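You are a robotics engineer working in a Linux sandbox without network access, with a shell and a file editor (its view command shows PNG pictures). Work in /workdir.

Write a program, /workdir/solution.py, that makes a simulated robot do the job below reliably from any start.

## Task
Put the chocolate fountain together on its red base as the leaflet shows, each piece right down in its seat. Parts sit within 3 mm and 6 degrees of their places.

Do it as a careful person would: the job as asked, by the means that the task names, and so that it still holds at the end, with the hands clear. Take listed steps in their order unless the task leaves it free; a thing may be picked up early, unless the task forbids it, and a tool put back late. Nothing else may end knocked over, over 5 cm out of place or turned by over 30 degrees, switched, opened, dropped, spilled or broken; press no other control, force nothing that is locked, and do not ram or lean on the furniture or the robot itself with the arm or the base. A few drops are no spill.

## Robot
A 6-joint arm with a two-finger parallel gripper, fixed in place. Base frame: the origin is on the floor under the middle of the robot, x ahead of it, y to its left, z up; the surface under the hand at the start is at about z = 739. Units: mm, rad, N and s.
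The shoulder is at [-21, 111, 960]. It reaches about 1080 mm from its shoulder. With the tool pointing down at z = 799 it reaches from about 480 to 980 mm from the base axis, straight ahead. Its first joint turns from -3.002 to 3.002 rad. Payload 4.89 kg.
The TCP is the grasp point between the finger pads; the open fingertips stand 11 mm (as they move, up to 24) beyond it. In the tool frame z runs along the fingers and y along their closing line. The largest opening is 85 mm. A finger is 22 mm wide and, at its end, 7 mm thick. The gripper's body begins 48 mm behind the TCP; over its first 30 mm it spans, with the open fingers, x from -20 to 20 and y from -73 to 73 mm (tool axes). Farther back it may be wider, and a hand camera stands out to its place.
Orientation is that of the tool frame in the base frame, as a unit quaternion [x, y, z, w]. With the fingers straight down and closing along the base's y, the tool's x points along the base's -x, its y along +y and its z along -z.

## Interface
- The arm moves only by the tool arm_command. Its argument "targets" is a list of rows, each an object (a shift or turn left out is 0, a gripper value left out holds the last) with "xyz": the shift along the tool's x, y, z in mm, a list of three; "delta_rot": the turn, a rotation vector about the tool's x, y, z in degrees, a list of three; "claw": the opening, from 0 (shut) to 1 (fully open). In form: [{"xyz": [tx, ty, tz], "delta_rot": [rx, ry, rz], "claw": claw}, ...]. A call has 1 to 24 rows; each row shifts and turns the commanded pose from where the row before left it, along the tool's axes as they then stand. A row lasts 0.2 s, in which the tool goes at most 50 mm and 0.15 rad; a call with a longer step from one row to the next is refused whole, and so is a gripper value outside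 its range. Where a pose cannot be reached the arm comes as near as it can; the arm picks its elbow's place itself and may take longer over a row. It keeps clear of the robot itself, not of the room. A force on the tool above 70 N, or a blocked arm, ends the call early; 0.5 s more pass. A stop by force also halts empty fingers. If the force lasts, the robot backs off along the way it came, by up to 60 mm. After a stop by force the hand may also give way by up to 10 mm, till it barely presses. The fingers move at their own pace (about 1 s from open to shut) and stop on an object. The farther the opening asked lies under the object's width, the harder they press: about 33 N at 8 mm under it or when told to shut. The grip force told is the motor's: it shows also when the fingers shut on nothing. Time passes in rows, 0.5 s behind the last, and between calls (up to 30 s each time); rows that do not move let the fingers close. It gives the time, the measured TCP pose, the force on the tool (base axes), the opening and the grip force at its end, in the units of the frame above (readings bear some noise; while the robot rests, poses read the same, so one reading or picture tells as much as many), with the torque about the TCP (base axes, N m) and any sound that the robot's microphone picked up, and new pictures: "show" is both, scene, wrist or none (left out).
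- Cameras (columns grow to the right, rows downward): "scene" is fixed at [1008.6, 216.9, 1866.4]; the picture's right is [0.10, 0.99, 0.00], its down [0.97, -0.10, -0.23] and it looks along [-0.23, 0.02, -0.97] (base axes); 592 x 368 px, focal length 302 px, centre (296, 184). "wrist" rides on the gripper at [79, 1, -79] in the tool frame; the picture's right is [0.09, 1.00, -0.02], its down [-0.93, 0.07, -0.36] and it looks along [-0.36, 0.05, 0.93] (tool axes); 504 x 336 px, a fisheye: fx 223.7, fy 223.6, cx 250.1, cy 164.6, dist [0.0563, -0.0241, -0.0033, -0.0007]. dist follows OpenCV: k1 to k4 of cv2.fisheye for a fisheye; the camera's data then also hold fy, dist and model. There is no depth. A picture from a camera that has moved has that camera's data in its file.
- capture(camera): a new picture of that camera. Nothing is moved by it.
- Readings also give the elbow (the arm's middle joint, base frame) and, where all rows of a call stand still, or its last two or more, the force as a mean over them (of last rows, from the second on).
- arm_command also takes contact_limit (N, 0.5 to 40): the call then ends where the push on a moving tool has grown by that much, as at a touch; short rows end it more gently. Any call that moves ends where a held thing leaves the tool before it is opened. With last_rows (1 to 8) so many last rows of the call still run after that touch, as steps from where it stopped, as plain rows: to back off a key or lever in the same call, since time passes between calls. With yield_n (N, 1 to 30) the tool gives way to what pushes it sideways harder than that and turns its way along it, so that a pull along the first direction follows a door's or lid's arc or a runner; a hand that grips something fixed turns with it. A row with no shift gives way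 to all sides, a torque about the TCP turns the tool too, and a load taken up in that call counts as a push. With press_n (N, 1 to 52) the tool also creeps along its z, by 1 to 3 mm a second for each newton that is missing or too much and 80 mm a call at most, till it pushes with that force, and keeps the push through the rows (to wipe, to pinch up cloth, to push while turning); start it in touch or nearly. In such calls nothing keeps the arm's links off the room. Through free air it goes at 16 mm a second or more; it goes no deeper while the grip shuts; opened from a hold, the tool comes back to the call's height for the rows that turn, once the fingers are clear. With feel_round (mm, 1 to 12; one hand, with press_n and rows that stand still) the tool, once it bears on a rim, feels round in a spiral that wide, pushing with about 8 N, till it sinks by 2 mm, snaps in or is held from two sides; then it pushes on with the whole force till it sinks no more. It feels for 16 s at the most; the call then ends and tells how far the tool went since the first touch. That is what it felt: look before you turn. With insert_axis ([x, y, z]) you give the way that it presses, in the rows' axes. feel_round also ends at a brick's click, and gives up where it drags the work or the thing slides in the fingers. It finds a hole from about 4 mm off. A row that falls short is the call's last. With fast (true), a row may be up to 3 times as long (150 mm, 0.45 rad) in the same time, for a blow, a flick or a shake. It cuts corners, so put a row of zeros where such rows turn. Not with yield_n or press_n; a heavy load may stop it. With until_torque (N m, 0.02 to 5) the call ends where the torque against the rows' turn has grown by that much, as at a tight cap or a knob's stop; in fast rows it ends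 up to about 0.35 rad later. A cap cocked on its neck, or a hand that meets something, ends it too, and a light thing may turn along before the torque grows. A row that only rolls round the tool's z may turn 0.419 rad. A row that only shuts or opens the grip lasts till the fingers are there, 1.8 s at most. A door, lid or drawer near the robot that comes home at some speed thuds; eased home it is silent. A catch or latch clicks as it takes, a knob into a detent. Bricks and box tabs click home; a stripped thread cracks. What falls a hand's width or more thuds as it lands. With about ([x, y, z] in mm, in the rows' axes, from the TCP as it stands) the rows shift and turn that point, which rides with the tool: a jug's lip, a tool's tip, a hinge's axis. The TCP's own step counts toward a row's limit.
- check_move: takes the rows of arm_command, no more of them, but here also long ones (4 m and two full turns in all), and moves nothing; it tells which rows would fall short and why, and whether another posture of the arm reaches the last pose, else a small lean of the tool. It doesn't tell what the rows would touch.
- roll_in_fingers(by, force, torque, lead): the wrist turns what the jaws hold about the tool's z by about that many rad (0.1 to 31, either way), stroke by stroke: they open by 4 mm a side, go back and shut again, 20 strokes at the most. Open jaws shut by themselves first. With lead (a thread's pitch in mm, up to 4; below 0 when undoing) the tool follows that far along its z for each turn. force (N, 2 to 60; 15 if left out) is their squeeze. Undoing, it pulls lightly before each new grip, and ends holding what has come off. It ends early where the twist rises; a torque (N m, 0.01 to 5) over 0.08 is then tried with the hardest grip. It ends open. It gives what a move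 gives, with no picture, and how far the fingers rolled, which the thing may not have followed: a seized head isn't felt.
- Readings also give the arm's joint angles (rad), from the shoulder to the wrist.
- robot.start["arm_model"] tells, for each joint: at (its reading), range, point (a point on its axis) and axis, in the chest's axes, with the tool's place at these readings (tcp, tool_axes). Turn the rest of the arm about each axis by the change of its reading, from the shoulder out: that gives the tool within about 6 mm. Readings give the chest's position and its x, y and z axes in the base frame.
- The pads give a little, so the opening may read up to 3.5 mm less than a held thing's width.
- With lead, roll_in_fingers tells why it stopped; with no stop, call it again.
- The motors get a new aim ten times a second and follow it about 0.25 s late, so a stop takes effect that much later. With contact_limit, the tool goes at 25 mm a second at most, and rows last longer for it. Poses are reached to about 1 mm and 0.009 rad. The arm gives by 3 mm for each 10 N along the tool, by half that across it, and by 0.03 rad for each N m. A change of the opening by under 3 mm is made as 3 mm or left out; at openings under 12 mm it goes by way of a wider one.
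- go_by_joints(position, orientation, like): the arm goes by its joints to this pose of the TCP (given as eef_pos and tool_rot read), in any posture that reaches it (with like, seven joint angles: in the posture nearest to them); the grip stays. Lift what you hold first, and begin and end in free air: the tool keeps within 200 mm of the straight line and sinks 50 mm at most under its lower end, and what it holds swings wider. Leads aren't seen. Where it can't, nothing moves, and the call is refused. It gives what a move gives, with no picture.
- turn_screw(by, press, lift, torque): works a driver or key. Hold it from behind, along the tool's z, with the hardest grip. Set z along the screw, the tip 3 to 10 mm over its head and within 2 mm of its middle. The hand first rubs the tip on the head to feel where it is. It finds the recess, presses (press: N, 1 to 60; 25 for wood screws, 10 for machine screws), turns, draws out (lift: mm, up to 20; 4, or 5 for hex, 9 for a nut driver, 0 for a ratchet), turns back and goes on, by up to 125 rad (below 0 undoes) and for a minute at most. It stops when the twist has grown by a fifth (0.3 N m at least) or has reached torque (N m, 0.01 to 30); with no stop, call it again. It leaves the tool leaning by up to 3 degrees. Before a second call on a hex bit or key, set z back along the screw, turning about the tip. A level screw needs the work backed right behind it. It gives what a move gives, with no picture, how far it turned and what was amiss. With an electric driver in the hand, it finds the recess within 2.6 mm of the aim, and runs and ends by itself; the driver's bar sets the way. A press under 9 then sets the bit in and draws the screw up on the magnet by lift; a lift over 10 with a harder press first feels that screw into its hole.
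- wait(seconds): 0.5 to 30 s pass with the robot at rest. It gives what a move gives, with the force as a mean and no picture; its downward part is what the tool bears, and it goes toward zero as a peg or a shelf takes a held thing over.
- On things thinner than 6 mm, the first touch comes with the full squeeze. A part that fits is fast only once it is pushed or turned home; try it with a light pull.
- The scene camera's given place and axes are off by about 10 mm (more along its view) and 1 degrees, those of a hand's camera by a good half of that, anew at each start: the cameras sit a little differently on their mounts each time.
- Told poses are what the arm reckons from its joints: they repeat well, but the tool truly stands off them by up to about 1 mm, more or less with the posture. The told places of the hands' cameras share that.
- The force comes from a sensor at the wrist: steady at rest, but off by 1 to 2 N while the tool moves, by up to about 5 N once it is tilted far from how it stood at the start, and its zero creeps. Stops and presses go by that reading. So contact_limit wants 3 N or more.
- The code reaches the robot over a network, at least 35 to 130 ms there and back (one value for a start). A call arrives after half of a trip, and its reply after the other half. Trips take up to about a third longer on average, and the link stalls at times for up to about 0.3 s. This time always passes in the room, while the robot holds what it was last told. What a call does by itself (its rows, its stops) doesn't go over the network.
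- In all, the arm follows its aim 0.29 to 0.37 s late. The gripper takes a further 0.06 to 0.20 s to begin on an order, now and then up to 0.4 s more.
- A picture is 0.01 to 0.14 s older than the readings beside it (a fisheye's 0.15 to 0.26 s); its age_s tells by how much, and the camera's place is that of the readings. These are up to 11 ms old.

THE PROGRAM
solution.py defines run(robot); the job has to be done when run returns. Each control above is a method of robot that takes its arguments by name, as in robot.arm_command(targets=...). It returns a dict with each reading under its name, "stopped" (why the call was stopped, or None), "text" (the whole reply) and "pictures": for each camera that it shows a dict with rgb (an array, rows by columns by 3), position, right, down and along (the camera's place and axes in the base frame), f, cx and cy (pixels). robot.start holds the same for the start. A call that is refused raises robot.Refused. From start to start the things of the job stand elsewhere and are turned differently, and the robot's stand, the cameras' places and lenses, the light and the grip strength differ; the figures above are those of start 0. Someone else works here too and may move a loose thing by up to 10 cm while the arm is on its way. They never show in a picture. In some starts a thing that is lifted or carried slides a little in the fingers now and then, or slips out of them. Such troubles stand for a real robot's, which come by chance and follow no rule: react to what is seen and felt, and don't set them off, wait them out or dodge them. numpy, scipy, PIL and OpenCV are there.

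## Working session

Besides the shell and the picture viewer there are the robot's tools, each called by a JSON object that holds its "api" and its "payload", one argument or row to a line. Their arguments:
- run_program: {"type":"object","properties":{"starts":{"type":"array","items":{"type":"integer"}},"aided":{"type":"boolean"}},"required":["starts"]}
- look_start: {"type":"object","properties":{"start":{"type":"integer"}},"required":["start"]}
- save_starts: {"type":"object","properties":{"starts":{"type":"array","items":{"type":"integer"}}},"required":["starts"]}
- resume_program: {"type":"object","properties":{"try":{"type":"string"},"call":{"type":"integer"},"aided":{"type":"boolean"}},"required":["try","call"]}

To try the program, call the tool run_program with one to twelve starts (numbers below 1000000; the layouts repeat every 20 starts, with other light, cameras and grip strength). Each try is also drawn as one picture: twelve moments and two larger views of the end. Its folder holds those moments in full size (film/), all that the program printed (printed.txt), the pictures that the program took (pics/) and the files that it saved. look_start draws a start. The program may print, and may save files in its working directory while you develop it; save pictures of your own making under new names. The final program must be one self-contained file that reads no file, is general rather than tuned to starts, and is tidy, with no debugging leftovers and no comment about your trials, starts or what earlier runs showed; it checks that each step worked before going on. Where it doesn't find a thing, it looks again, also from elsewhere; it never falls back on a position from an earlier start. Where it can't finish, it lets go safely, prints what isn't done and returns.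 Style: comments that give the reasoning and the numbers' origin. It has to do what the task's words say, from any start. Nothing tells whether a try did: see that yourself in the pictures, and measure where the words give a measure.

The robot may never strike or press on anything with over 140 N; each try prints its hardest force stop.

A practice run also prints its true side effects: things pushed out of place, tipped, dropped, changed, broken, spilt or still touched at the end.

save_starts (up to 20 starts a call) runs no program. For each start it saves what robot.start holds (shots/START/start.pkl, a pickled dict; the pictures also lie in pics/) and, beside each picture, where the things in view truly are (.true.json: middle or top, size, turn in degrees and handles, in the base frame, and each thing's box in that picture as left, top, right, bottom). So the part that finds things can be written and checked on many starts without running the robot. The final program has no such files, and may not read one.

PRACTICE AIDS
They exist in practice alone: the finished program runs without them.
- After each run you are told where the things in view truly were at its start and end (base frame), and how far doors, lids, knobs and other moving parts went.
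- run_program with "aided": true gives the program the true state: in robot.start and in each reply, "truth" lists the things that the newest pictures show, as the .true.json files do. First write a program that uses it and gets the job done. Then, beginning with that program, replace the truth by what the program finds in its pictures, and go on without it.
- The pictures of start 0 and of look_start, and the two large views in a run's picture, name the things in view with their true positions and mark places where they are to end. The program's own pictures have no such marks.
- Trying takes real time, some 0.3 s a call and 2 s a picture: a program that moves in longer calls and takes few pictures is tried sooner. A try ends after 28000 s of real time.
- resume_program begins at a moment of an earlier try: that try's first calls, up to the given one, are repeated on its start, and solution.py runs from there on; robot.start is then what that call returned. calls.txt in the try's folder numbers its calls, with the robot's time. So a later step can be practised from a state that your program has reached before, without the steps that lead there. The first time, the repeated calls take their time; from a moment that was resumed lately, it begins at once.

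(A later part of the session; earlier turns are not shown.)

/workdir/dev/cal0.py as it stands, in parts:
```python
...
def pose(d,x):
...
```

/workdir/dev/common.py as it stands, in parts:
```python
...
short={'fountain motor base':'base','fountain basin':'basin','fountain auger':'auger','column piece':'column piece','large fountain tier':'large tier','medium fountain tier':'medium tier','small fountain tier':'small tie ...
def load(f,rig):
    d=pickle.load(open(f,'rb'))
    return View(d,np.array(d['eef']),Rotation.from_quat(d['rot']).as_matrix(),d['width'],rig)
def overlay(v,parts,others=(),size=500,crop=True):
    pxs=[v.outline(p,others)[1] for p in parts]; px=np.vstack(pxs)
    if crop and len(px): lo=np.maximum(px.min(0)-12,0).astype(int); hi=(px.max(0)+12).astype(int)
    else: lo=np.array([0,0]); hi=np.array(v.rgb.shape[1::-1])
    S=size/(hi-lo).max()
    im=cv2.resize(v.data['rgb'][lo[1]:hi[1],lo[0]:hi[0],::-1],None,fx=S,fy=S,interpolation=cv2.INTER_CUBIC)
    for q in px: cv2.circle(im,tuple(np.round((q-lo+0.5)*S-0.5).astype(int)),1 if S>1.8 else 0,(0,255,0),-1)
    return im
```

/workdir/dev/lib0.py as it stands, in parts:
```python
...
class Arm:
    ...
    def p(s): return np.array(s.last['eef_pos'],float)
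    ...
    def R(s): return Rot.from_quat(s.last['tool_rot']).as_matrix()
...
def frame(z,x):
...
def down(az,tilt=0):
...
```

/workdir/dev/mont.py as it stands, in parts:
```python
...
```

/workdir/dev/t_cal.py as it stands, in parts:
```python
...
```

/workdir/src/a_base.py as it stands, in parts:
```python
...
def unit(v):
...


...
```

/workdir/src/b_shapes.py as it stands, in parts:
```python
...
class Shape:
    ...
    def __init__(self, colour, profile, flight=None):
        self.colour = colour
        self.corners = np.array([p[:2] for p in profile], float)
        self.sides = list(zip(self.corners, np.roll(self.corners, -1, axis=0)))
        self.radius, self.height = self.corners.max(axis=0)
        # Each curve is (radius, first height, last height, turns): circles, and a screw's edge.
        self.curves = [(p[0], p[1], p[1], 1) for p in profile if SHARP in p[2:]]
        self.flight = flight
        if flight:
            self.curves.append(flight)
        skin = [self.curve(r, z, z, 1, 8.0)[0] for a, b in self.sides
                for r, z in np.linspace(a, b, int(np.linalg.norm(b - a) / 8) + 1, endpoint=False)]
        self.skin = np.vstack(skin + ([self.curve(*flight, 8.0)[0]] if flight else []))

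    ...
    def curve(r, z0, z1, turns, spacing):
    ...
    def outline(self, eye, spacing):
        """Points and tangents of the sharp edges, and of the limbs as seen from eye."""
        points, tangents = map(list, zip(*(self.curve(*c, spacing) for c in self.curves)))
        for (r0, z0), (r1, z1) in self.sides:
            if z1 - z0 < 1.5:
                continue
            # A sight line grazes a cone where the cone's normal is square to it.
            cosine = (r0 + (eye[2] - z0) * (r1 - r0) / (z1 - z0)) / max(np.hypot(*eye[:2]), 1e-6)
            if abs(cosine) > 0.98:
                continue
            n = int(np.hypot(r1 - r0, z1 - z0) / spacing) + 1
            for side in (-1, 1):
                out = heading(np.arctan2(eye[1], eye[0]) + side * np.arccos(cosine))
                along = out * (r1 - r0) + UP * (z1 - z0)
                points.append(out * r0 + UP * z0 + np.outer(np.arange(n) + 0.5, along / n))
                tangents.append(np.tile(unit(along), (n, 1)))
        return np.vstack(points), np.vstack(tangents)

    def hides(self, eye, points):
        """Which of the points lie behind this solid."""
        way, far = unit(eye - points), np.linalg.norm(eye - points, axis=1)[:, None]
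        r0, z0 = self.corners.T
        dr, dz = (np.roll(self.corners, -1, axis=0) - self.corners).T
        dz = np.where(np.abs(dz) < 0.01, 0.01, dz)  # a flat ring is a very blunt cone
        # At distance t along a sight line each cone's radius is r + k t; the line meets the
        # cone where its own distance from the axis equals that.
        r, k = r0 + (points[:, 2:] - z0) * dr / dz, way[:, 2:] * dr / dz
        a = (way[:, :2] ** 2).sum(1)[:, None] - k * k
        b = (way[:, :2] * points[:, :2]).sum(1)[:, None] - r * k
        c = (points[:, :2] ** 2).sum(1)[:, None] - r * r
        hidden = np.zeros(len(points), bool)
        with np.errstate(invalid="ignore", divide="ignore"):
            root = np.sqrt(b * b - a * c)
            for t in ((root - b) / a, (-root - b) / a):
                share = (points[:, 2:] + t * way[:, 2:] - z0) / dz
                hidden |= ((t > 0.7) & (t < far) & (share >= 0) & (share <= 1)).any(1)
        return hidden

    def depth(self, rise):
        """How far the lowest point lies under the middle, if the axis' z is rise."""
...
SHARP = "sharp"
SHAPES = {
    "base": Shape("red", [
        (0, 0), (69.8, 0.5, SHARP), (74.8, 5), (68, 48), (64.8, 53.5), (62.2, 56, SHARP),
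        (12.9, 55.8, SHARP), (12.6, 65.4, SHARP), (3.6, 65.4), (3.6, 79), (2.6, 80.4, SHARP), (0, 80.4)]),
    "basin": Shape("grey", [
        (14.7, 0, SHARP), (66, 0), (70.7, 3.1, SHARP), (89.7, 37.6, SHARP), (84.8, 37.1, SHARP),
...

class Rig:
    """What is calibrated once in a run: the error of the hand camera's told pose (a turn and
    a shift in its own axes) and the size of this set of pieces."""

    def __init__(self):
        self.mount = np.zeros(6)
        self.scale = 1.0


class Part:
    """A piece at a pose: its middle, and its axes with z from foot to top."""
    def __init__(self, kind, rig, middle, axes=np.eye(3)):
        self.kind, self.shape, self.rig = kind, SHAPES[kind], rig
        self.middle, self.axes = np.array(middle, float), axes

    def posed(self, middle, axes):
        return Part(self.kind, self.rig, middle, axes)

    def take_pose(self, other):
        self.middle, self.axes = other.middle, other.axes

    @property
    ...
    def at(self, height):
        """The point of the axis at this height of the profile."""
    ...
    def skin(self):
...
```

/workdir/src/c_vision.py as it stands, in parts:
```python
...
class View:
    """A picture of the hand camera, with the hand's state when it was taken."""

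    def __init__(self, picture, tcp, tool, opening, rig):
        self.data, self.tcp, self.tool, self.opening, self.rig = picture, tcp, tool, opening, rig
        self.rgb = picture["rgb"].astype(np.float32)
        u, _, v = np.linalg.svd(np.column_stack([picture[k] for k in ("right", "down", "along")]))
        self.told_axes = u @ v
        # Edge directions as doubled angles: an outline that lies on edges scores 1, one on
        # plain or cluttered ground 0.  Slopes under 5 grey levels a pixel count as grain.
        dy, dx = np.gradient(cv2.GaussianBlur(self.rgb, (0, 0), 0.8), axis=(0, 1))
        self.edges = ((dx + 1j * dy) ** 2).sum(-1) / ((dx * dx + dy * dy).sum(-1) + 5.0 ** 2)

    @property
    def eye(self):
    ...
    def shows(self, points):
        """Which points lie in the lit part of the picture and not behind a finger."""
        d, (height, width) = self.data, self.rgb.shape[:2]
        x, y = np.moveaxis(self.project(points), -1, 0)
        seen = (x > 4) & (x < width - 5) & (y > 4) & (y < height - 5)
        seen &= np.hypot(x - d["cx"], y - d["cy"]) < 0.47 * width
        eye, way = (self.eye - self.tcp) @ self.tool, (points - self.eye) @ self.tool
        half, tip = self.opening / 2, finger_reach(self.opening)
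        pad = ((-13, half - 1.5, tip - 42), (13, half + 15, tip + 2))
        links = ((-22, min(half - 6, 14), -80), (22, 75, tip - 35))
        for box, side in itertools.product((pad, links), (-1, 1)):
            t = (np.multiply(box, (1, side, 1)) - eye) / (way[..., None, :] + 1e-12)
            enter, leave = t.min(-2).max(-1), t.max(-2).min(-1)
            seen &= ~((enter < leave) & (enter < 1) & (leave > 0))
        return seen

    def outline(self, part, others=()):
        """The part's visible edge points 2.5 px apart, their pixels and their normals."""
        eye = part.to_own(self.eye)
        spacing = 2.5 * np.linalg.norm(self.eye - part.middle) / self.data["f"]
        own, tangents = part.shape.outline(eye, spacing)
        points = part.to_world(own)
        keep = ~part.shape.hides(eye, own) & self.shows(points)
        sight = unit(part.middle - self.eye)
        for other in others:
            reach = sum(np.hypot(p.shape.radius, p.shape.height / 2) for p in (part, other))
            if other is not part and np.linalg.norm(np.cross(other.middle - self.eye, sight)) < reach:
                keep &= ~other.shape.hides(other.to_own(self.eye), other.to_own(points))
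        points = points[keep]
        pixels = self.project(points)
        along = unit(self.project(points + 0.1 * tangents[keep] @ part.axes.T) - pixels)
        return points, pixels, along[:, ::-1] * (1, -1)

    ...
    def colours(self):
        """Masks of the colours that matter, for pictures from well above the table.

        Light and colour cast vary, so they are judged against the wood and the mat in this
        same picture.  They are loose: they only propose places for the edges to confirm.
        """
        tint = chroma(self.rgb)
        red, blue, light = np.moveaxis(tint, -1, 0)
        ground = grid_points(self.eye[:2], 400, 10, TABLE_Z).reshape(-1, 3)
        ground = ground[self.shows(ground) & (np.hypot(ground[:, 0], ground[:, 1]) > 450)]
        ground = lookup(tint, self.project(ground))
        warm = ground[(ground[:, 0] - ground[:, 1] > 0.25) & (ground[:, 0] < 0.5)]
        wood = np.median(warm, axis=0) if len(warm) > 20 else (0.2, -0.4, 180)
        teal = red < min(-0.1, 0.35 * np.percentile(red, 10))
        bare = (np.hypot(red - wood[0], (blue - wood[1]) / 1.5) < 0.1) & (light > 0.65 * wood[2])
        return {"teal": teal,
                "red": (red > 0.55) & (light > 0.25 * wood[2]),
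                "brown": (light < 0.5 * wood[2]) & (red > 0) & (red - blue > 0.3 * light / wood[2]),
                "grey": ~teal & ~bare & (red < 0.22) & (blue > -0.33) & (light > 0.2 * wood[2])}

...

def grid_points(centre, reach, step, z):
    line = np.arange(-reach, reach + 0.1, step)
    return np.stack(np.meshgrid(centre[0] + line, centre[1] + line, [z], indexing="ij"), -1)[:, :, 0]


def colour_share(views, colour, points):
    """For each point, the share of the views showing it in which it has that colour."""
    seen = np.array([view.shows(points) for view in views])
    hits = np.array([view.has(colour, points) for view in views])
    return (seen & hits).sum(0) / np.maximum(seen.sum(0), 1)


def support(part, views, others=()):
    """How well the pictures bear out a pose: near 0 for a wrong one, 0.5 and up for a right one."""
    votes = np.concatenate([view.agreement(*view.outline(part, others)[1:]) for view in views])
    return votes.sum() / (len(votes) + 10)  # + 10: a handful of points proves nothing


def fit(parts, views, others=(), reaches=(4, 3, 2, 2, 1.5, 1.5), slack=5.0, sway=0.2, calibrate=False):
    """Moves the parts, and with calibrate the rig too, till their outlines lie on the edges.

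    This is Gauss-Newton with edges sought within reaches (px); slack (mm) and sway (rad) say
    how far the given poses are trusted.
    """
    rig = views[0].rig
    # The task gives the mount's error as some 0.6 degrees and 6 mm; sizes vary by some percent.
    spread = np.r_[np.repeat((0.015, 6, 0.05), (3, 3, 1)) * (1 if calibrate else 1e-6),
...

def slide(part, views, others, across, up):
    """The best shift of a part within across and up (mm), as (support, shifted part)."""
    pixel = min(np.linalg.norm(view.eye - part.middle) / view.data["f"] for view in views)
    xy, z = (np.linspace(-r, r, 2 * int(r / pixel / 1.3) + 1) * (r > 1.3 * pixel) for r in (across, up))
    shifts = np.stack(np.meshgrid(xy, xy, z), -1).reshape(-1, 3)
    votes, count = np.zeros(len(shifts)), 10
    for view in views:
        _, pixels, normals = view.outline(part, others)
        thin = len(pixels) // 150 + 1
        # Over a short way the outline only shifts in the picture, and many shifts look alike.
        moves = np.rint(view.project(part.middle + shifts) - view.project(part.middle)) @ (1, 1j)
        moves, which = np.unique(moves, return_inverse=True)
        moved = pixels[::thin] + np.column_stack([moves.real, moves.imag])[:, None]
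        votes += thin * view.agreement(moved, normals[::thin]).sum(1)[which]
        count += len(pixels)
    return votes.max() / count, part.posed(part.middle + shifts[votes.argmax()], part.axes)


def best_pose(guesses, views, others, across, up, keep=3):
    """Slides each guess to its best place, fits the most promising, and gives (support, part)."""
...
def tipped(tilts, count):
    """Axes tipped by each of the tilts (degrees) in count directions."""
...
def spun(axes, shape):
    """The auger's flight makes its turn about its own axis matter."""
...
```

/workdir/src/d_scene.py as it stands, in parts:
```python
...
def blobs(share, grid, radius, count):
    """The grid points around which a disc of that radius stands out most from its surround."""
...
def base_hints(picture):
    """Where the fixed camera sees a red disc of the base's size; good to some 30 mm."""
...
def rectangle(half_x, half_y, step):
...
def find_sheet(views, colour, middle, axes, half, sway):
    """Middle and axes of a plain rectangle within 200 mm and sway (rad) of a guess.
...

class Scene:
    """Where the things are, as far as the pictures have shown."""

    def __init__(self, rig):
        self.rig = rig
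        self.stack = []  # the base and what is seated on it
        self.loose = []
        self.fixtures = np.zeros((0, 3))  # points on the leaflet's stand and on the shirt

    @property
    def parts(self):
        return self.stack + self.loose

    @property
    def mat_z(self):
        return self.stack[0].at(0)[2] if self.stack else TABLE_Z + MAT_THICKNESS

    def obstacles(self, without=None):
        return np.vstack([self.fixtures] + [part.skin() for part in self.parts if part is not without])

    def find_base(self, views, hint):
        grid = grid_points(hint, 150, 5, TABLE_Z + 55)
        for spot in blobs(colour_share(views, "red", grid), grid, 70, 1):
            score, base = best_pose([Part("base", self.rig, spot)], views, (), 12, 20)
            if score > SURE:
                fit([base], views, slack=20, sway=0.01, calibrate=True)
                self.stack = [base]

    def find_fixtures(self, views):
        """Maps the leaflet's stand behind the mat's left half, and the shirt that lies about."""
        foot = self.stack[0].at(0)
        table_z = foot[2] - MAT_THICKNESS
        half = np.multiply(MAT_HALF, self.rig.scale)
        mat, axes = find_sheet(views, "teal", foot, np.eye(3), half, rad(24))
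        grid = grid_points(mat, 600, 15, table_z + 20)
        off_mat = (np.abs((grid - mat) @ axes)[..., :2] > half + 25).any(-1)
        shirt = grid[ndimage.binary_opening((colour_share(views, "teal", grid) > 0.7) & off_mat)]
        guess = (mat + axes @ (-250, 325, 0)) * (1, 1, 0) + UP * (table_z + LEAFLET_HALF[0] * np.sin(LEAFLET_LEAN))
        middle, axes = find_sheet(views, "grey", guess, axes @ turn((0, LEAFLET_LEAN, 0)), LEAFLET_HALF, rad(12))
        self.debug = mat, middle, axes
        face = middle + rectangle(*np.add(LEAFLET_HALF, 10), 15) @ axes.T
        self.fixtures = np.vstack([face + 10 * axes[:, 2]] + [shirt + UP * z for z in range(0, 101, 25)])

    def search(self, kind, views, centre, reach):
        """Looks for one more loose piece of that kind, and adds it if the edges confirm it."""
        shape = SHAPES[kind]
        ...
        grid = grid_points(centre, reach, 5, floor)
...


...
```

View /workdir/dev/a.png

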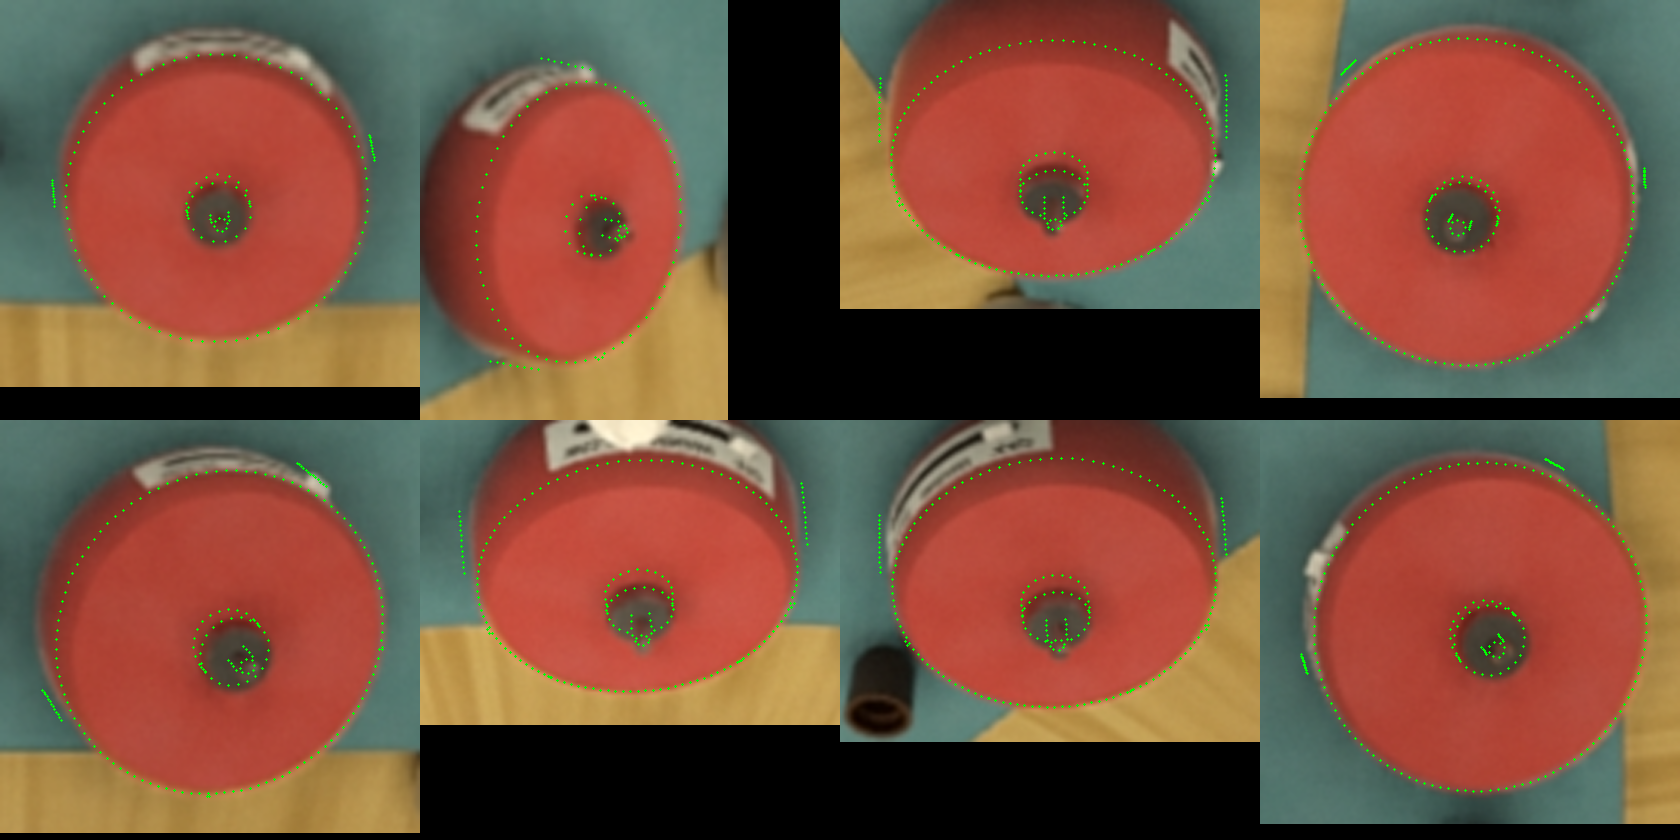

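```bash
cd /workdir && python3 - <<'E'
s=open('src/b_shapes.py').read()
old=s[s.index('        # Each curve is (radius'):s.index('        skin = [self.curve')]
s=s.replace(old,'''        self.sharp = [SHARP in p[2:] for p in profile]
        self.flight = flight
''')
old=s[s.index('        """Points and tangents of the sharp'):s.index('            # A sight line grazes')]
s=s.replace(old,'''        """Points and tangents of the sharp edges, and of the silhouette as seen from eye."""
        lines = [self.curve(*self.flight, spacing)] if self.flight else []
        for i, ((r0, z0), (r1, z1)) in enumerate(self.sides):
            # A rounded corner shows where just one of its two faces is turned to the eye.
            ring, tangents = self.curve(r0, z0, z0, 1, spacing)
            outward = ring[:, :2] @ eye[:2] / max(r0, 1e-6) - r0
            before, after = (outward * dz > (eye[2] - z0) * dr
                             for dr, dz in ((r0, z0) - self.corners[i - 1], (r1 - r0, z1 - z0)))
            shown = (self.sharp[i] | (before != after)) & (r0 > 0)
            lines.append((ring[shown], tangents[shown]))
            if z1 - z0 < 1.5:
                continue
''')
old=s[s.index('                points.append(out * r0'):s.index('    def hides')]
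s=s.replace(old,'''                lines.append((out * r0 + UP * z0 + np.outer(np.arange(n) + 0.5, along / n),
                              np.tile(unit(along), (n, 1))))
        return map(np.vstack, zip(*lines))

''')
open('src/b_shapes.py','w').write(s)
E
python3 dev/t_cal.py 20 26 23; (python3 dev/t_parts.py 20 21 22 23 24 > /tmp/o1 & python3 dev/t_parts.py 25 26 27 28 29 > /tmp/o2; wait; cat /tmp/o1 /tmp/o2)
```

```text
20 6 base [0.74 0.81 0.76 0.61 0.51 0.79 0.28 0.23 0.45] [ 0.84 -0.24  3.65  0.7   0.36  0.22] 0.9938 [ 2.97 -3.57 10.5 ] 1.0
20 6 base [0.74 0.8  0.76 0.79 0.8  0.82 0.77 0.8  0.83] [-8.37  1.25 -1.95  4.05 -6.97 10.5 ] 0.9935 [0.31 0.17 0.46] 1.0
20 6 base [0.74 0.8  0.76 0.8  0.8  0.82 0.77 0.8  0.83] [-8.43  1.22 -1.96  4.07 -7.   10.51] 0.9936 [0.31 0.17 0.43] 1.0
26 6 base [0.76 0.8  0.78 0.29 0.42 0.59 0.29 0.4  0.73] [ 2.85  1.93 12.11  2.47  0.63  0.09] 0.9811 [ -1.98  -4.73 -13.28] 0.9933333333333333
26 6 base [0.74 0.81 0.77 0.8  0.81 0.81 0.79 0.81 0.84] [  0.86   3.87   6.62   5.15   3.33 -13.69] 0.9892 [-0.36 -0.23 -0.16] 0.9933333333333333
26 6 base [0.74 0.81 0.77 0.8  0.81 0.81 0.79 0.8  0.84] [  1.22   3.89   6.57   5.18   3.46 -13.73] 0.989 [-0.36 -0.18 -0.13] 0.9933333333333333
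23 6 base [0.75 0.81 0.73 0.51 0.77 0.59 0.34 0.36 0.46] [ 3.32 -2.97 -0.05 -0.32  0.82  0.19] 0.9864 [-2.78  2.17 -9.24] 0.9933333333333333
23 6 base [0.76 0.81 0.73 0.75 0.8  0.78 0.73 0.76 0.78] [-11.41  -1.52   1.7   -2.72  -1.31  -8.34] 0.9922 [-0.7  -0.44 -1.13] 0.9933333333333333
23 6 base [0.75 0.81 0.73 0.75 0.79 0.78 0.73 0.77 0.79] [-9.42 -1.58  1.74 -2.71 -0.38 -8.86] 0.9906 [-0.61 -0.47 -0.66] 0.9933333333333333
20 base 0.82 [-8.37  1.25 -1.95  4.05 -6.97 10.5 ] 0.9935 0.4
    bas:0.61 lar:0.61 med:0.76 sma:0.23X sma:0.38X aug:0.46 aug:0.46 cro:0.20X cro:0.37X col:0.63 col:0.67 col:0.46X col:0.47X
    [-8.59  1.38 -2.2   4.01 -6.93 10.2 ] 0.9944 14.9 10 bas:0.6/0 bas:1.1/1 lar:1.0/0 med:1.9/2 sma:595.5/90 aug:2.0/0 cro:396.8/91 col:0.7/5 col:1.3/5 col:106.2/16
21 base 0.83 [-2.29  2.07  7.92  0.89 -4.77  8.13] 1.029 0.4
    bas:0.72 lar:0.66 med:0.63 sma:0.58 sma:0.58 aug:0.46 aug:0.46 cro:0.65 col:0.71 col:0.73 col:0.77
    [-3.33  1.44  8.18  1.07 -4.93  7.66] 1.0299 13.1 10 bas:1.7/0 bas:1.2/1 lar:1.1/0 med:1.1/0 sma:0.6/1 aug:0.8/0 cro:1.6/1 col:2.2/3 col:1.3/3 col:0.8/1
22 base 0.83 [-2.1   2.37  2.14 -0.88 -3.18  0.09] 1.0025 0.4
    bas:0.69 lar:0.67 med:0.65 sma:0.65 aug:0.43 aug:0.43 cro:0.76 col:0.76 col:0.67 col:0.75
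    [-1.92  2.35  2.87 -0.95 -2.91 -0.33] 1.0033 12.9 10 bas:0.6/1 bas:0.3/1 lar:1.0/0 med:1.1/1 sma:0.3/1 aug:1.3/0 cro:0.2/1 col:1.0/4 col:0.8/4 col:0.4/0
23 base 0.79 [-11.41  -1.52   1.7   -2.72  -1.31  -8.34] 0.9922 0.4
    bas:0.67 lar:0.61 med:0.61 sma:0.56 sma:0.56 aug:0.46 aug:0.46 cro:0.21X cro:0.23X cro:0.58 cro:0.58 col:0.67 col:0.71 col:0.18X col:0.21X col:0.74
    [-8.42 -1.81  2.38 -2.71 -0.01 -9.28] 0.9917 14.9 10 bas:1.1/1 bas:0.8/1 lar:1.2/1 med:1.7/1 sma:0.6/1 aug:2.3/0 cro:1.2/2 col:1.5/5 col:1.2/4 col:1.2/1
24 base 0.83 [ 7.51  9.04  3.73 -0.88 -6.42  3.04] 0.9977 0.4
    bas:0.65 lar:0.69 med:0.63 sma:0.65 aug:0.44 aug:0.44 cro:0.73 col:0.74 col:0.52 col:0.71 col:0.76
    [ 8.24  8.27  3.75 -0.7  -6.02  2.48] 0.998 13.9 10 bas:0.7/0 bas:0.6/1 lar:0.7/0 med:0.5/1 sma:0.4/0 aug:1.0/0 cro:1.8/1 col:0.9/2 col:0.0/1 col:0.7/1
25 base 0.84 [-13.54   8.58  11.01  -1.06   2.52   3.5 ] 1.0113 0.4
    bas:0.74 lar:0.64 med:0.71 sma:0.70 aug:0.42 aug:0.42 cro:0.72 col:0.70 col:0.75 col:0.79
    [-10.69   9.71  11.15  -1.43   3.63   2.95] 1.0118 13.1 10 bas:0.4/0 bas:0.2/0 lar:1.0/0 med:1.0/1 sma:0.4/0 aug:1.4/0 cro:1.4/2 col:1.0/4 col:0.5/1 col:0.2/0
26 base 0.83 [  0.86   3.87   6.62   5.15   3.33 -13.69] 0.9892 0.3
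    bas:0.67 lar:0.67 med:0.67 sma:0.60 aug:0.42 aug:0.42 cro:0.65 col:0.71 col:0.67 col:0.75
    [ -1.15   3.46   6.66   5.33   2.66 -13.74] 0.9904 11.5 10 bas:0.5/0 bas:0.6/1 lar:0.8/0 med:0.9/1 sma:1.0/1 aug:1.1/0 cro:0.4/0 col:2.9/4 col:0.3/4 col:0.7/2
27 base 0.82 [ -0.53  -1.27 -11.16   3.14   2.67   3.08] 1.0372 0.4
    bas:0.71 lar:0.67 med:0.64 sma:0.66 aug:0.45 aug:0.45 cro:0.80 col:0.73 col:0.72 col:0.73
    [  0.72  -1.79 -11.18   3.27   3.14   2.86] 1.0376 12.2 10 bas:0.3/0 bas:0.9/1 lar:1.0/1 med:1.7/1 sma:0.8/0 aug:1.5/0 cro:1.0/1 col:0.8/2 col:1.1/0 col:0.5/3
28 base 0.82 [-13.41  -5.98   2.25   5.26  -3.31   2.33] 1.0593 0.4
    bas:0.66 lar:0.60 med:0.58 med:0.58 sma:0.54 sma:0.54 aug:0.43 aug:0.43 cro:0.67X col:0.71 col:0.43X col:0.47X col:0.72
    [-9.71 -6.14  1.93  5.34 -2.07  2.32] 1.0569 15.0 10 bas:1.2/0 bas:0.9/1 lar:1.4/1 med:1.6/1 sma:1.2/1 aug:1.2/0 cro:566.3/27 col:1.3/4 col:96.9/12 col:1.1/1
29 base 0.84 [-14.23   2.46  -5.25  -1.92   2.14  -4.72] 1.0298 0.4
    bas:0.71 lar:0.61 med:0.66 sma:0.67 aug:0.45 aug:0.45 cro:0.63 col:0.70 col:0.67 col:0.76
    [-11.45   1.57  -5.06  -1.64   3.14  -5.04] 1.0294 12.3 10 bas:0.3/0 bas:1.0/1 lar:1.4/0 med:1.6/0 sma:1.2/1 aug:1.3/0 cro:1.1/-0 col:1.7/4 col:1.2/4 col:0.9/1
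```

```bash
cd /workdir && python3 - <<'E'
import pickle,numpy as np
from scipy.spatial.transform import Rotation as R
np.set_printoptions(suppress=True,precision=2,linewidth=200)
for s in range(20):
    st=pickle.load(open(f'shots/{s}/start.pkl','rb'))
    m=st['arm_model']; P=np.array(m['point']+[m['tcp']]); w=st['pictures']['wrist']; T=R.from_quat(st['tool_rot']).as_matrix()
    print(s,st['chest position'],P[0],np.linalg.norm(np.diff(P,axis=0),axis=1).round(),st['eef_pos'],st['tool_rot'],((w['position']-st['eef_pos'])@T).round(),w['along']@T,st['joint angles'][4:6])
E
grep -n "arm_command" runs/007_start13/calls.txt | sed -n 10,14p | cut -c1-250
```

```text
0 [0.0, -0.1, 960.0] [60.  0.  0.] [138.   0. 445. 392. 127. 141. 142.] [403.1, 416.6, 1110.8] [0.0, 1.0, 0.0, 0.0] [ 79.   0. -79.] [-0.36  0.05  0.93] [1.649, 1.571]
1 [0.0, 0.1, 960.1] [60.  0.  0.] [138.   0. 445. 392. 127. 141. 142.] [304.7, 362.8, 1017.5] [0.0, 1.0, 0.0, 0.0] [ 84.   2. -77.] [-0.43  0.04  0.9 ] [1.885, 1.571]
2 [0.0, -0.3, 959.9] [60.  0.  0.] [138.   0. 445. 392. 127. 141. 142.] [523.9, 375.5, 1092.1] [0.0, 1.0, -0.001, -0.001] [ 79.   5. -79.] [-0.46 -0.07  0.89] [1.672, 1.571]
3 [-0.1, 0.0, 960.1] [60.  0.  0.] [138.   0. 445. 392. 127. 141. 142.] [384.9, -317.2, 1056.0] [0.0, 1.0, 0.0, 0.0] [ 82.   2. -75.] [-0.45 -0.01  0.9 ] [1.787, 1.571]
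4 [0.2, 0.0, 959.9] [60.  0.  0.] [138.   0. 445. 392. 127. 141. 142.] [418.6, -407.8, 1071.3] [-0.001, 1.0, -0.001, 0.0] [ 79.   1. -78.] [-0.38 -0.02  0.93] [1.752, 1.571]
5 [0.0, -0.0, 960.0] [60.  0.  0.] [138.   0. 445. 392. 127. 142. 142.] [474.9, 347.8, 1095.8] [0.0, 1.0, 0.0, 0.0] [ 81.  -1. -80.] [-0.37 -0.04  0.93] [1.688, 1.571]
6 [0.1, 0.1, 959.9] [60.  0.  0.] [138.   0. 445. 392. 127. 141. 142.] [380.8, 494.2, 1014.1] [0.0, 1.0, -0.001, 0.0] [ 81.  -4. -74.] [-0.37  0.06  0.93] [1.873, 1.571]
7 [0.1, -0.1, 960.0] [60.  0.  0.] [138.   0. 445. 392. 127. 141. 142.] [560.4, 24.4, 1123.3] [0.0, 1.0, -0.001, 0.001] [ 81.  -4. -80.] [-0.47  0.05  0.88] [1.623, 1.571]
8 [0.1, 0.1, 959.9] [60.  0.  0.] [138.   0. 445. 392. 127. 141. 142.] [560.8, -5.0, 1102.7] [-0.001, 1.0, 0.0, 0.001] [ 81.  -1. -79.] [-0.42  0.01  0.91] [1.676, 1.569]
9 [0.0, -0.1, 960.1] [60.  0.  0.] [138.   0. 445. 392. 127. 141. 142.] [457.6, -71.1, 1067.8] [0.0, 1.0, 0.001, 0.0] [ 82.  -3. -73.] [-0.43  0.05  0.9 ] [1.728, 1.571]
10 [-0.0, 0.2, 960.0] [60.  0.  0.] [138.   0. 445. 392. 127. 141. 142.] [263.3, 497.5, 1073.4] [0.0, 1.0, 0.0, 0.0] [ 75.  -3. -74.] [-0.45  0.    0.89] [1.745, 1.571]
11 [-0.1, -0.3, 959.8] [60.  0.  0.] [138.   0. 445. 392. 127. 141. 142.] [433.1, -161.5, 1110.4] [0.0, 1.0, 0.0, -0.001] [ 83.  -1. -79.] [-0.5   0.06  0.86] [1.616, 1.571]
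12 [0.1, -0.0, 959.9] [60.  0.  0.] [138.   0. 445. 392. 127. 141. 142.] [303.2, 325.9, 1103.2] [0.0, 1.0, 0.0, 0.001] [ 86.  -7. -80.] [-0.38 -0.03  0.92] [1.639, 1.573]
13 [-0.0, -0.1, 960.0] [60.  0.  0.] [138.   0. 445. 392. 127. 141. 142.] [530.0, 299.6, 1012.6] [0.0, 1.0, 0.0, 0.001] [ 78.  -6. -76.] [-0.37  0.05  0.93] [1.895, 1.571]
14 [-0.1, 0.1, 960.0] [60.  0.  0.] [138.   0. 445. 392. 127. 141. 142.] [464.3, -226.1, 1048.4] [0.0, 1.0, -0.001, -0.001] [ 82.   2. -79.] [-0.39  0.    0.92] [1.81, 1.573]
15 [-0.1, 0.1, 960.1] [60.  0.  0.] [138.   0. 445. 392. 127. 141. 142.] [289.6, 419.1, 1044.3] [0.0, 1.0, 0.0, 0.0] [ 75.  -6. -74.] [-0.4  -0.01  0.92] [1.824, 1.571]
16 [0.0, -0.0, 960.1] [60.  0.  0.] [138.   0. 445. 392. 127. 141. 142.] [578.0, -121.5, 1020.3] [0.0, 1.0, 0.0, 0.0] [ 76.  -4. -73.] [-0.45  0.    0.89] [1.883, 1.571]
17 [-0.1, 0.1, 959.9] [60.  0.  0.] [138.   0. 445. 392. 127. 141. 142.] [510.2, -201.9, 1075.1] [-0.001, 1.0, 0.0, 0.0] [ 76.  -6. -76.] [-0.48  0.04  0.88] [1.745, 1.571]
18 [-0.1, -0.0, 960.0] [60.  0.  0.] [138.   0. 445. 392. 127. 141. 142.] [548.8, -114.2, 1101.0] [0.0, 1.0, 0.0, 0.0] [ 84.  -1. -78.] [-0.44  0.01  0.9 ] [1.677, 1.571]
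19 [-0.1, -0.2, 959.9] [60.  0.  0.] [138.   0. 445. 392. 127. 141. 142.] [510.9, 182.6, 1113.9] [0.0, 1.0, 0.0, 0.0] [ 81.  -3. -76.] [-0.37  0.04  0.93] [1.644, 1.571]
24:24 21.3 s arm_command
26:26 23.6 s arm_command
28:28 25.3 s arm_command
30:30 26.2 s arm_command
34:34 28.9 s arm_command
```

```bash
cd /workdir && cat > src/a_base.py <<'E'
import collections
import functools
import itertools

import cv2
import numpy as np
from scipy import ndimage
from scipy.spatial import cKDTree
from scipy.spatial.transform import Rotation

UP = np.array([0.0, 0.0, 1.0])
TABLE_Z = 739.0  # as the task gives it; only a first guess, the cameras find the true heights
rad = np.radians


class Trouble(Exception):
    """A step did not go as planned."""


class Pose(collections.namedtuple("Pose", "tcp tool")):
    """The hand's grasp point and its axes (columns), in the base frame."""

    def shifted(self, by):
        return Pose(self.tcp + by, self.tool)


def first(pair):
    return pair[0]


def unit(v):
    v = np.asarray(v, float)
    return v / np.maximum(np.linalg.norm(v, axis=-1, keepdims=True), 1e-12)


def turn(rotvec):
    return Rotation.from_rotvec(rotvec).as_matrix()


def heading(azimuth):
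    return np.array([np.cos(azimuth), np.sin(azimuth), 0.0])


def azimuth_of(v):
    return np.arctan2(v[1], v[0])


def level_length(v):
    return np.hypot(v[..., 0], v[..., 1])


def angle_between(a, b):
    return np.arctan2(np.linalg.norm(np.cross(a, b)), a @ b)


def swing(a, b):
    """The shortest turn that takes direction a to direction b."""
    return turn(unit(np.cross(a, b)) * angle_between(a, b))


def leaning(azimuth, lean):
    """Tool axes that point down and by lean towards azimuth, the camera trailing underneath."""
    return turn(UP * azimuth) @ turn((0, np.pi - lean, 0))


def grid_points(centre, reach, step, z):
    line = np.arange(-reach, reach + 0.1, step)
    return np.stack(np.meshgrid(centre[0] + line, centre[1] + line, [z], indexing="ij"), -1)[:, :, 0]


E
python3 - <<'E'
s=open('/workdir/src/c_vision.py').read()
old=s[s.index('def grid_points'):s.index('def colour_share')]
s=s.replace(old,'')
s=s.replace('''    """A picture of the hand camera, with the hand's state when it was taken."""

    def __init__(self, picture, tcp, tool, opening, rig):
        self.data, self.tcp, self.tool, self.opening, self.rig = picture, tcp, tool, opening, rig
''','''    """A picture of the hand camera, with the hand's state and the parts that may hide others."""

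    def __init__(self, picture, pose, opening, rig, parts=()):
        self.data, self.pose, self.opening, self.rig, self.parts = picture, pose, opening, rig, parts
''')
s=s.replace("eye, way = (self.eye - self.tcp) @ self.tool, (points - self.eye) @ self.tool","eye, way = (self.eye - self.pose.tcp) @ self.pose.tool, (points - self.eye) @ self.pose.tool")
s=s.replace("def outline(self, part, others=()):","def outline(self, part):")
old=s[s.index("        for other in others:"):s.index("                keep &= ~other.shape")]
s=s.replace(old,'''        for other in self.parts:
            reach = sum(np.hypot(p.shape.radius, p.shape.height / 2) for p in (part, other))
            itself = other.kind == part.kind and np.linalg.norm(other.middle - part.middle) < 30
            if not itself and np.linalg.norm(np.cross(other.middle - self.eye, sight)) < reach:
''')
s=s.replace(", others=()","").replace(", others)",")").replace(", others,",",")
open('/workdir/src/c_vision.py','w').write(s)
s=open('/workdir/src/b_shapes.py').read()
s=s.replace('''        self.middle, self.axes = np.array(middle, float), axes

    def posed''','''        self.middle, self.axes = np.array(middle, float), axes
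        self.views = []  # the pictures that have shown it at this pose

    def posed''')
s=s.replace('''    def take_pose(self, other):
        self.middle, self.axes = other.middle, other.axes
''','''    def in_hand(self, pose):
        """The same part, given in the tool frame of a hand at pose."""
        return self.posed((self.middle - pose.tcp) @ pose.tool, pose.tool.T @ self.axes)

    def carried_to(self, pose):
        """The reverse of in_hand."""
        return self.posed(pose.tcp + pose.tool @ self.middle, pose.tool @ self.axes)
''')
open('/workdir/src/b_shapes.py','w').write(s)
s=open('/workdir/dev/common.py').read()
s=s.replace("View(d,np.array(d['eef']),Rotation.from_quat(d['rot']).as_matrix(),d['width'],rig)","View(d,Pose(np.array(d['eef']),Rotation.from_quat(d['rot']).as_matrix()),d['width'],rig)")
s=s.replace("others=(),","").replace("(p,others)","(p)")
open('/workdir/dev/common.py','w').write(s)
s=open('/workdir/src/d_scene.py').read()
s=s[:s.index('class Scene')]
s=s.replace('''the table

''','''the table

MAT_THICKNESS, MAT_HALF = 11.0, (131, 412)  # measured like the pieces, and scaled with them
LEAFLET_HALF, LEAFLET_LEAN = (148.5, 210), rad(62)  # an A3 sheet on an easel


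''',1)
s+='''class Scene:
    """Where the things are, as far as the pictures have shown."""

    def __init__(self):
        self.rig = Rig()
        self.stack = []  # the base and what is seated on it
        self.loose = []
        self.mat = None  # its middle and axes
        self.fixtures = np.zeros((0, 3))  # points on the leaflet and over the shirt

    @property
    def parts(self):
        return self.stack + self.loose

    @property
    def foot(self):
        """The middle of the base's underside, which stands on the mat."""
        return self.stack[0].at(0)

    def missing(self):
        return collections.Counter(ORDER) - collections.Counter(part.kind for part in self.parts)

    def obstacles(self, parts):
        return cKDTree(np.vstack([self.fixtures] + [part.skin() for part in parts]))

    def find_base(self, views, hint):
        grid = grid_points(hint, 300, 5, TABLE_Z + 55)
        for spot in blobs(colour_share(views, "red", grid), grid, 70, 1):
            score, base = best_pose([Part("base", self.rig, spot)], views, 12, 20)
            if score > FOUND:
                fit([base], views, slack=20, sway=0.01, calibrate=True)
                self.stack = [base]

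    def find_fixtures(self, views):
        """Maps the mat, the leaflet behind its left half, and the teal shirt that lies about."""
        table_z = self.foot[2] - MAT_THICKNESS
        half = np.multiply(MAT_HALF, self.rig.scale)
        self.mat = mat, axes = find_sheet(views, "teal", self.foot, np.eye(3), half, rad(24))
        grid = grid_points(mat, 600, 15, table_z + 20)
        off_mat = (np.abs((grid - mat) @ axes)[..., :2] > half + 25).any(-1)
        shirt = grid[ndimage.binary_opening((colour_share(views, "teal", grid) > 0.7) & off_mat)]
        guess = mat + axes @ (-250, 325, LEAFLET_HALF[0] * np.sin(LEAFLET_LEAN) - MAT_THICKNESS)
        middle, axes = find_sheet(views, "grey", guess, axes @ turn((0, LEAFLET_LEAN, 0)), LEAFLET_HALF, rad(12))
        # The leaflet's place is good to 10 mm, so it is taken as that much larger and nearer.
        leaflet = middle + (rectangle(*np.add(LEAFLET_HALF, 10), 15) + UP * 10) @ axes.T
        self.fixtures = np.vstack([leaflet] + [shirt + UP * z for z in (0, 25, 50, 75, 100)])

    def candidates(self, kind, count, views):
        """Poses of a loose piece at the most likely free spots, each as (support, part)."""
        shape = SHAPES[kind]
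        grid = grid_points(self.foot, 650, 5, self.foot[2] - MAT_THICKNESS / 2)  # on the mat or beside it
        heights = np.linspace(0.2, 0.9, 4) * shape.height if shape.flight else [shape.height / 2]
        share = np.mean([colour_share(views, shape.colour, grid + UP * h) for h in heights], 0)
        taken = cKDTree(self.obstacles(self.parts).data[:, :2])
        spots = [spot for spot in blobs(share, grid, shape.radius, 30)
                 if taken.query(spot[:2])[0] > 10 and 400 < level_length(spot) < 1200]
        for spot in spots[:count]:
            near = sorted((v for v in views if v.shows(spot)), key=lambda v: np.linalg.norm(v.eye - spot))[:5]
            postures = tipped([0], 1) + ([] if shape.flight else tipped([10], 6))
            postures += tipped([90], 16) + tipped([180], 1) if shape.colour == "brown" else []
            if near:
                yield best_pose([Part(kind, self.rig, spot + UP * shape.depth(axes[2, 2]), axes)
                                 for axes in spun(postures, shape)], near, 14, 9)

    def search(self, views):
        """Adds the missing pieces that these pictures show; at each spot the best match wins."""
        found = [c for kind, count in self.missing().items() for c in self.candidates(kind, count + 2, views)]
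        for score, part in sorted(found, key=first, reverse=True):
            free = all(level_length(part.middle - other.middle) > max(part.shape.radius, other.shape.radius)
                       for other in self.parts)
            log("cand", part, score, free, self.missing()[part.kind])  #DBG
            if score > FOUND and free and self.missing()[part.kind]:
                part.views = list(views)
                self.loose.append(part)
        for view in views:
            view.parts = self.parts


'''
open('/workdir/src/d_scene.py','w').write(s)
s=open('/workdir/src/c_vision.py').read()
s=s.replace('''    return votes.sum() / (len(votes) + 10)  # + 10: a handful of points proves nothing
''','''    # A handful of points proves nothing, hence the 10.  The auger's flight hides a third of
    # the outline that its section predicts.
    return votes.sum() / (len(votes) + 10) * (1.5 if part.shape.flight else 1)
''')
s=s.replace('''seeing

''','''seeing

FOUND = 0.45  # the support (see below) that a pose needs


''',1)
open('/workdir/src/c_vision.py','w').write(s)
E
cat > dev/debug.py <<'E'
import pickle, time, atexit
np.set_printoptions(suppress=True, linewidth=200, precision=1)
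DUMP = []
QUIET = False
def fmt(x):
    if isinstance(x, Part): return f"<{x.kind} foot {x.at(0).round(1)} tilt {np.degrees(x.tilt):.1f}@{np.degrees(azimuth_of(x.axis)):.0f}>"
    if isinstance(x, Pose): return f"<tcp {x.tcp.round(1)} lean {np.degrees(angle_between(x.tool[:,2],-UP)):.0f} az {np.degrees(azimuth_of(x.tool[:,1]))-90:.0f}>"
    if isinstance(x, (float, np.floating)): return f"{x:.2f}"
    if isinstance(x, np.ndarray): return np.array2string(x, precision=2, suppress_small=True)
    return str(x)
def log(*a):
    if not QUIET: print(f"[{len(DUMP)}]", *map(fmt, a), flush=True)
def dump(view):
    DUMP.append(1)
    pickle.dump(dict(data=view.data, tcp=view.pose.tcp, tool=view.pose.tool, opening=view.opening, mount=view.rig.mount, scale=view.rig.scale,
                     parts=[(p.kind, p.middle, p.axes) for p in view.parts]), open(f"v{len(DUMP):03d}.pkl", "wb"))
E
cat >> dev/common.py <<'E'
exec(open('dev/debug.py').read())
np.set_printoptions(suppress=True,linewidth=200,precision=2)
def loadv(run,n,rig=None):
    d=pickle.load(open(f'{run}/v{n:03d}.pkl','rb'))
    if rig is None: rig=Rig(); rig.mount,rig.scale=d['mount'],d['scale']
    return View(d['data'],Pose(d['tcp'],d['tool']),d['opening'],rig,[Part(k,rig,m,a) for k,m,a in d['parts']])
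E
cat > dev/t_parts.py <<'E'
exec(open('dev/common.py').read())
for s in map(int,sys.argv[1:]):
    d=f'runs/009_start{s}'; st=pickle.load(open(d+'/start.pkl','rb'))
    sc=Scene(); t0=time.time()
    rig=sc.rig; S=[load(f'{d}/cap_s{k}.pkl',rig) for k in range(3)]; C=[load(f,rig) for f in sorted(glob.glob(d+'/cap_c*.pkl'))]
    T=[t for t in st['truth']+sum([v.data['truth'] for v in S+C],[]) if t['name'] in short]
    sc.find_base(S,base_hints(st['pictures']['scene'])[0])
    fit(sc.stack,S+C,reaches=(12,12,10,8,6,4,3,2,2,1.5,1.5),slack=20,sway=0.01,calibrate=True)
    sc.find_fixtures(S)
    def err(p):
        t=min([t for t in T if short[t['name']]==p.kind],key=lambda t:np.linalg.norm(p.middle-t['centre'])); return p.middle-t['centre'],t['tilt']
    L=[]; log=lambda *a:L.append(a)
    sc.search(S+C)
    print(s,' '.join(f"{p.kind[:3]}:{sc_:.2f}{'' if np.linalg.norm(err(p)[0])<6 else 'X' if fr else 'x'}" for _,p,sc_,fr,m in L if sc_>0.3))
    fit(sc.parts,S+C,reaches=(2,1.5,1.5),calibrate=True)
    print('   ',round(time.time()-t0,1),len(sc.parts),' '.join(f"{p.kind[:3]}:{np.linalg.norm(err(p)[0]):.1f}/{np.degrees(p.tilt)-err(p)[1]:.0f}" for p in sc.parts))
    pickle.dump(dict(mount=rig.mount,scale=rig.scale,mat=sc.mat,fixtures=sc.fixtures,parts=[(p.kind,p.middle,p.axes) for p in sc.parts]),open(d+'/scene.pkl','wb'))
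E
(python3 dev/t_parts.py 20 21 22 23 24 > /tmp/o1 & python3 dev/t_parts.py 25 26 27 28 29 > /tmp/o2; wait; cat /tmp/o1 /tmp/o2)
```

```text
Traceback (most recent call last):
Traceback (most recent call last):
  File "/workdir/dev/t_parts.py", line 13, in <module>
    sc.search(S+C)
    ~~~~~~~~~^^^^^
  File "src/d_scene.py", line 119, in search
    found = [c for kind, count in self.missing().items() for c in self.candidates(kind, count + 2, views)]
                                  ~~~~~~~~~~~~^^
  File "src/d_scene.py", line 73, in missing
    return collections.Counter(ORDER) - collections.Counter(part.kind for part in self.parts)
                               ^^^^^
NameError: name 'ORDER' is not defined
  File "/workdir/dev/t_parts.py", line 13, in <module>
    sc.search(S+C)
    ~~~~~~~~~^^^^^
  File "src/d_scene.py", line 119, in search
    found = [c for kind, count in self.missing().items() for c in self.candidates(kind, count + 2, views)]
                                  ~~~~~~~~~~~~^^
  File "src/d_scene.py", line 73, in missing
    return collections.Counter(ORDER) - collections.Counter(part.kind for part in self.parts)
                               ^^^^^
NameError: name 'ORDER' is not defined
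```

```bash
cd /workdir && python3 - <<'E'
s=open('src/b_shapes.py').read()
s=s.replace('''

class Rig:''','''
# The leaflet's steps, after the base as step 0: the piece, the step whose piece carries it,
# and the height of its foot on that piece's profile when it is right down.
STEPS = [
    ("base", None, None),
    ("basin", 0, 56.3),
    ("auger", 0, 65.5),
    ("column piece", 1, 17.3),
    ("large tier", 3, 32.1),
    ("column piece", 4, 26.8),
    ("medium tier", 5, 32.1),
    ("column piece", 6, 26.8),
    ("small tier", 7, 32.1),
    ("crown", 8, 27.0),
]


class Rig:''')
open('src/b_shapes.py','w').write(s)
s=open('src/d_scene.py').read()
s=s.replace("collections.Counter(ORDER)","collections.Counter(map(first, STEPS))")
open('src/d_scene.py','w').write(s)
E
(python3 dev/t_parts.py 20 21 22 23 24 > /tmp/o1 & python3 dev/t_parts.py 25 26 27 28 29 > /tmp/o2; wait; cat /tmp/o1 /tmp/o2)
```

```text
20 med:0.77 cro:0.76 col:0.76 col:0.67 aug:0.67 sma:0.64 col:0.62 bas:0.61 lar:0.60 cro:0.51x col:0.48x sma:0.46x col:0.45x cro:0.42X med:0.42x bas:0.42X lar:0.32x
    14.9 10 bas:0.7/0 med:1.8/2 cro:0.7/1 col:0.6/1 col:1.4/5 aug:2.0/0 sma:1.1/1 col:0.8/5 bas:1.1/1 lar:1.1/0
21 col:0.78 aug:0.77 col:0.73 bas:0.72 col:0.72 lar:0.66 cro:0.65 med:0.62 sma:0.60 col:0.51x sma:0.49x cro:0.45x med:0.43x cro:0.42x lar:0.38x med:0.36x
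    16.0 10 bas:1.7/0 col:0.9/1 aug:0.8/0 col:1.4/3 bas:1.2/1 col:2.2/3 lar:1.1/0 cro:1.6/1 med:1.1/0 sma:0.5/1
22 col:0.77 col:0.76 cro:0.75 bas:0.69 lar:0.68 col:0.68 sma:0.65 med:0.64 aug:0.62 cro:0.52x cro:0.47x sma:0.44x med:0.43x col:0.43x lar:0.38x sma:0.32x bas:0.30X
    14.9 10 bas:0.6/1 col:0.4/0 col:1.1/4 cro:0.2/1 bas:0.3/1 lar:1.0/0 col:0.8/4 sma:0.5/1 med:1.1/1 aug:1.3/0
23 col:0.76 aug:0.75 col:0.71 bas:0.66 col:0.65 med:0.61 lar:0.61 cro:0.59 sma:0.57 sma:0.47x bas:0.47X cro:0.45x med:0.43x lar:0.42x cro:0.39X sma:0.35X col:0.34x lar:0.33X med:0.32X
    13.6 10 bas:1.0/1 col:1.2/1 aug:2.2/0 col:0.8/3 bas:0.8/1 col:1.7/5 med:1.7/1 lar:1.1/1 cro:0.9/2 sma:2.1/5
24 col:0.75 col:0.75 cro:0.73 col:0.71 lar:0.69 aug:0.69 bas:0.65 sma:0.64 med:0.64 cro:0.59x cro:0.49x col:0.49x sma:0.46x med:0.44x lar:0.38x bas:0.36X lar:0.30X
    14.2 10 bas:0.7/0 col:0.9/2 col:0.8/0 cro:1.8/1 col:0.1/1 lar:0.7/0 aug:1.1/0 bas:0.6/0 sma:0.4/0 med:0.6/1
25 col:0.81 col:0.78 bas:0.74 cro:0.72 sma:0.72 med:0.71 col:0.70 lar:0.67 aug:0.62 col:0.52x cro:0.44x med:0.41x cro:0.40x sma:0.37x
    14.4 10 bas:0.4/0 col:0.2/0 col:0.4/2 bas:0.2/0 cro:1.5/2 sma:0.4/0 med:0.8/2 col:0.9/4 lar:1.0/0 aug:1.3/0
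26 col:0.74 col:0.72 med:0.70 lar:0.68 bas:0.68 aug:0.66 sma:0.65 col:0.65 cro:0.64 cro:0.59x cro:0.54x col:0.49x sma:0.48x lar:0.46x med:0.42x
    14.2 10 bas:0.5/0 col:0.5/3 col:4.3/168 med:0.9/1 lar:0.8/0 bas:0.6/1 aug:1.1/0 sma:1.3/2 col:4.5/169 cro:0.4/0
27 cro:0.81 col:0.74 col:0.73 col:0.73 bas:0.71 aug:0.71 sma:0.70 lar:0.66 med:0.64 cro:0.47x sma:0.45x col:0.45x med:0.42x lar:0.42x cro:0.37x
    14.7 10 bas:0.3/0 cro:1.1/1 col:0.5/3 col:1.1/0 col:0.7/2 bas:0.9/0 aug:1.5/0 sma:0.9/0 lar:1.0/1 med:1.7/1
28 col:0.74 cro:0.74 col:0.73 cro:0.67X aug:0.66 bas:0.66 lar:0.62 col:0.59 med:0.58 sma:0.57 cro:0.57x col:0.46x med:0.43x sma:0.38x lar:0.37x
    14.6 10 bas:1.3/0 col:1.0/3 cro:1.0/1 col:1.4/4 aug:1.1/0 bas:0.8/1 lar:1.7/1 col:3.1/9 med:1.7/1 sma:1.5/2
29 col:0.76 col:0.72 aug:0.71 bas:0.71 col:0.69 sma:0.66 cro:0.65 med:0.65 lar:0.62 cro:0.50x col:0.47x med:0.44x sma:0.43x lar:0.42x bas:0.31X cro:0.31x
    14.5 10 bas:0.3/0 col:0.9/0 col:1.7/4 aug:1.3/0 bas:1.0/1 col:1.2/4 sma:1.3/1 cro:1.1/-0 med:1.6/1 lar:1.4/0
```

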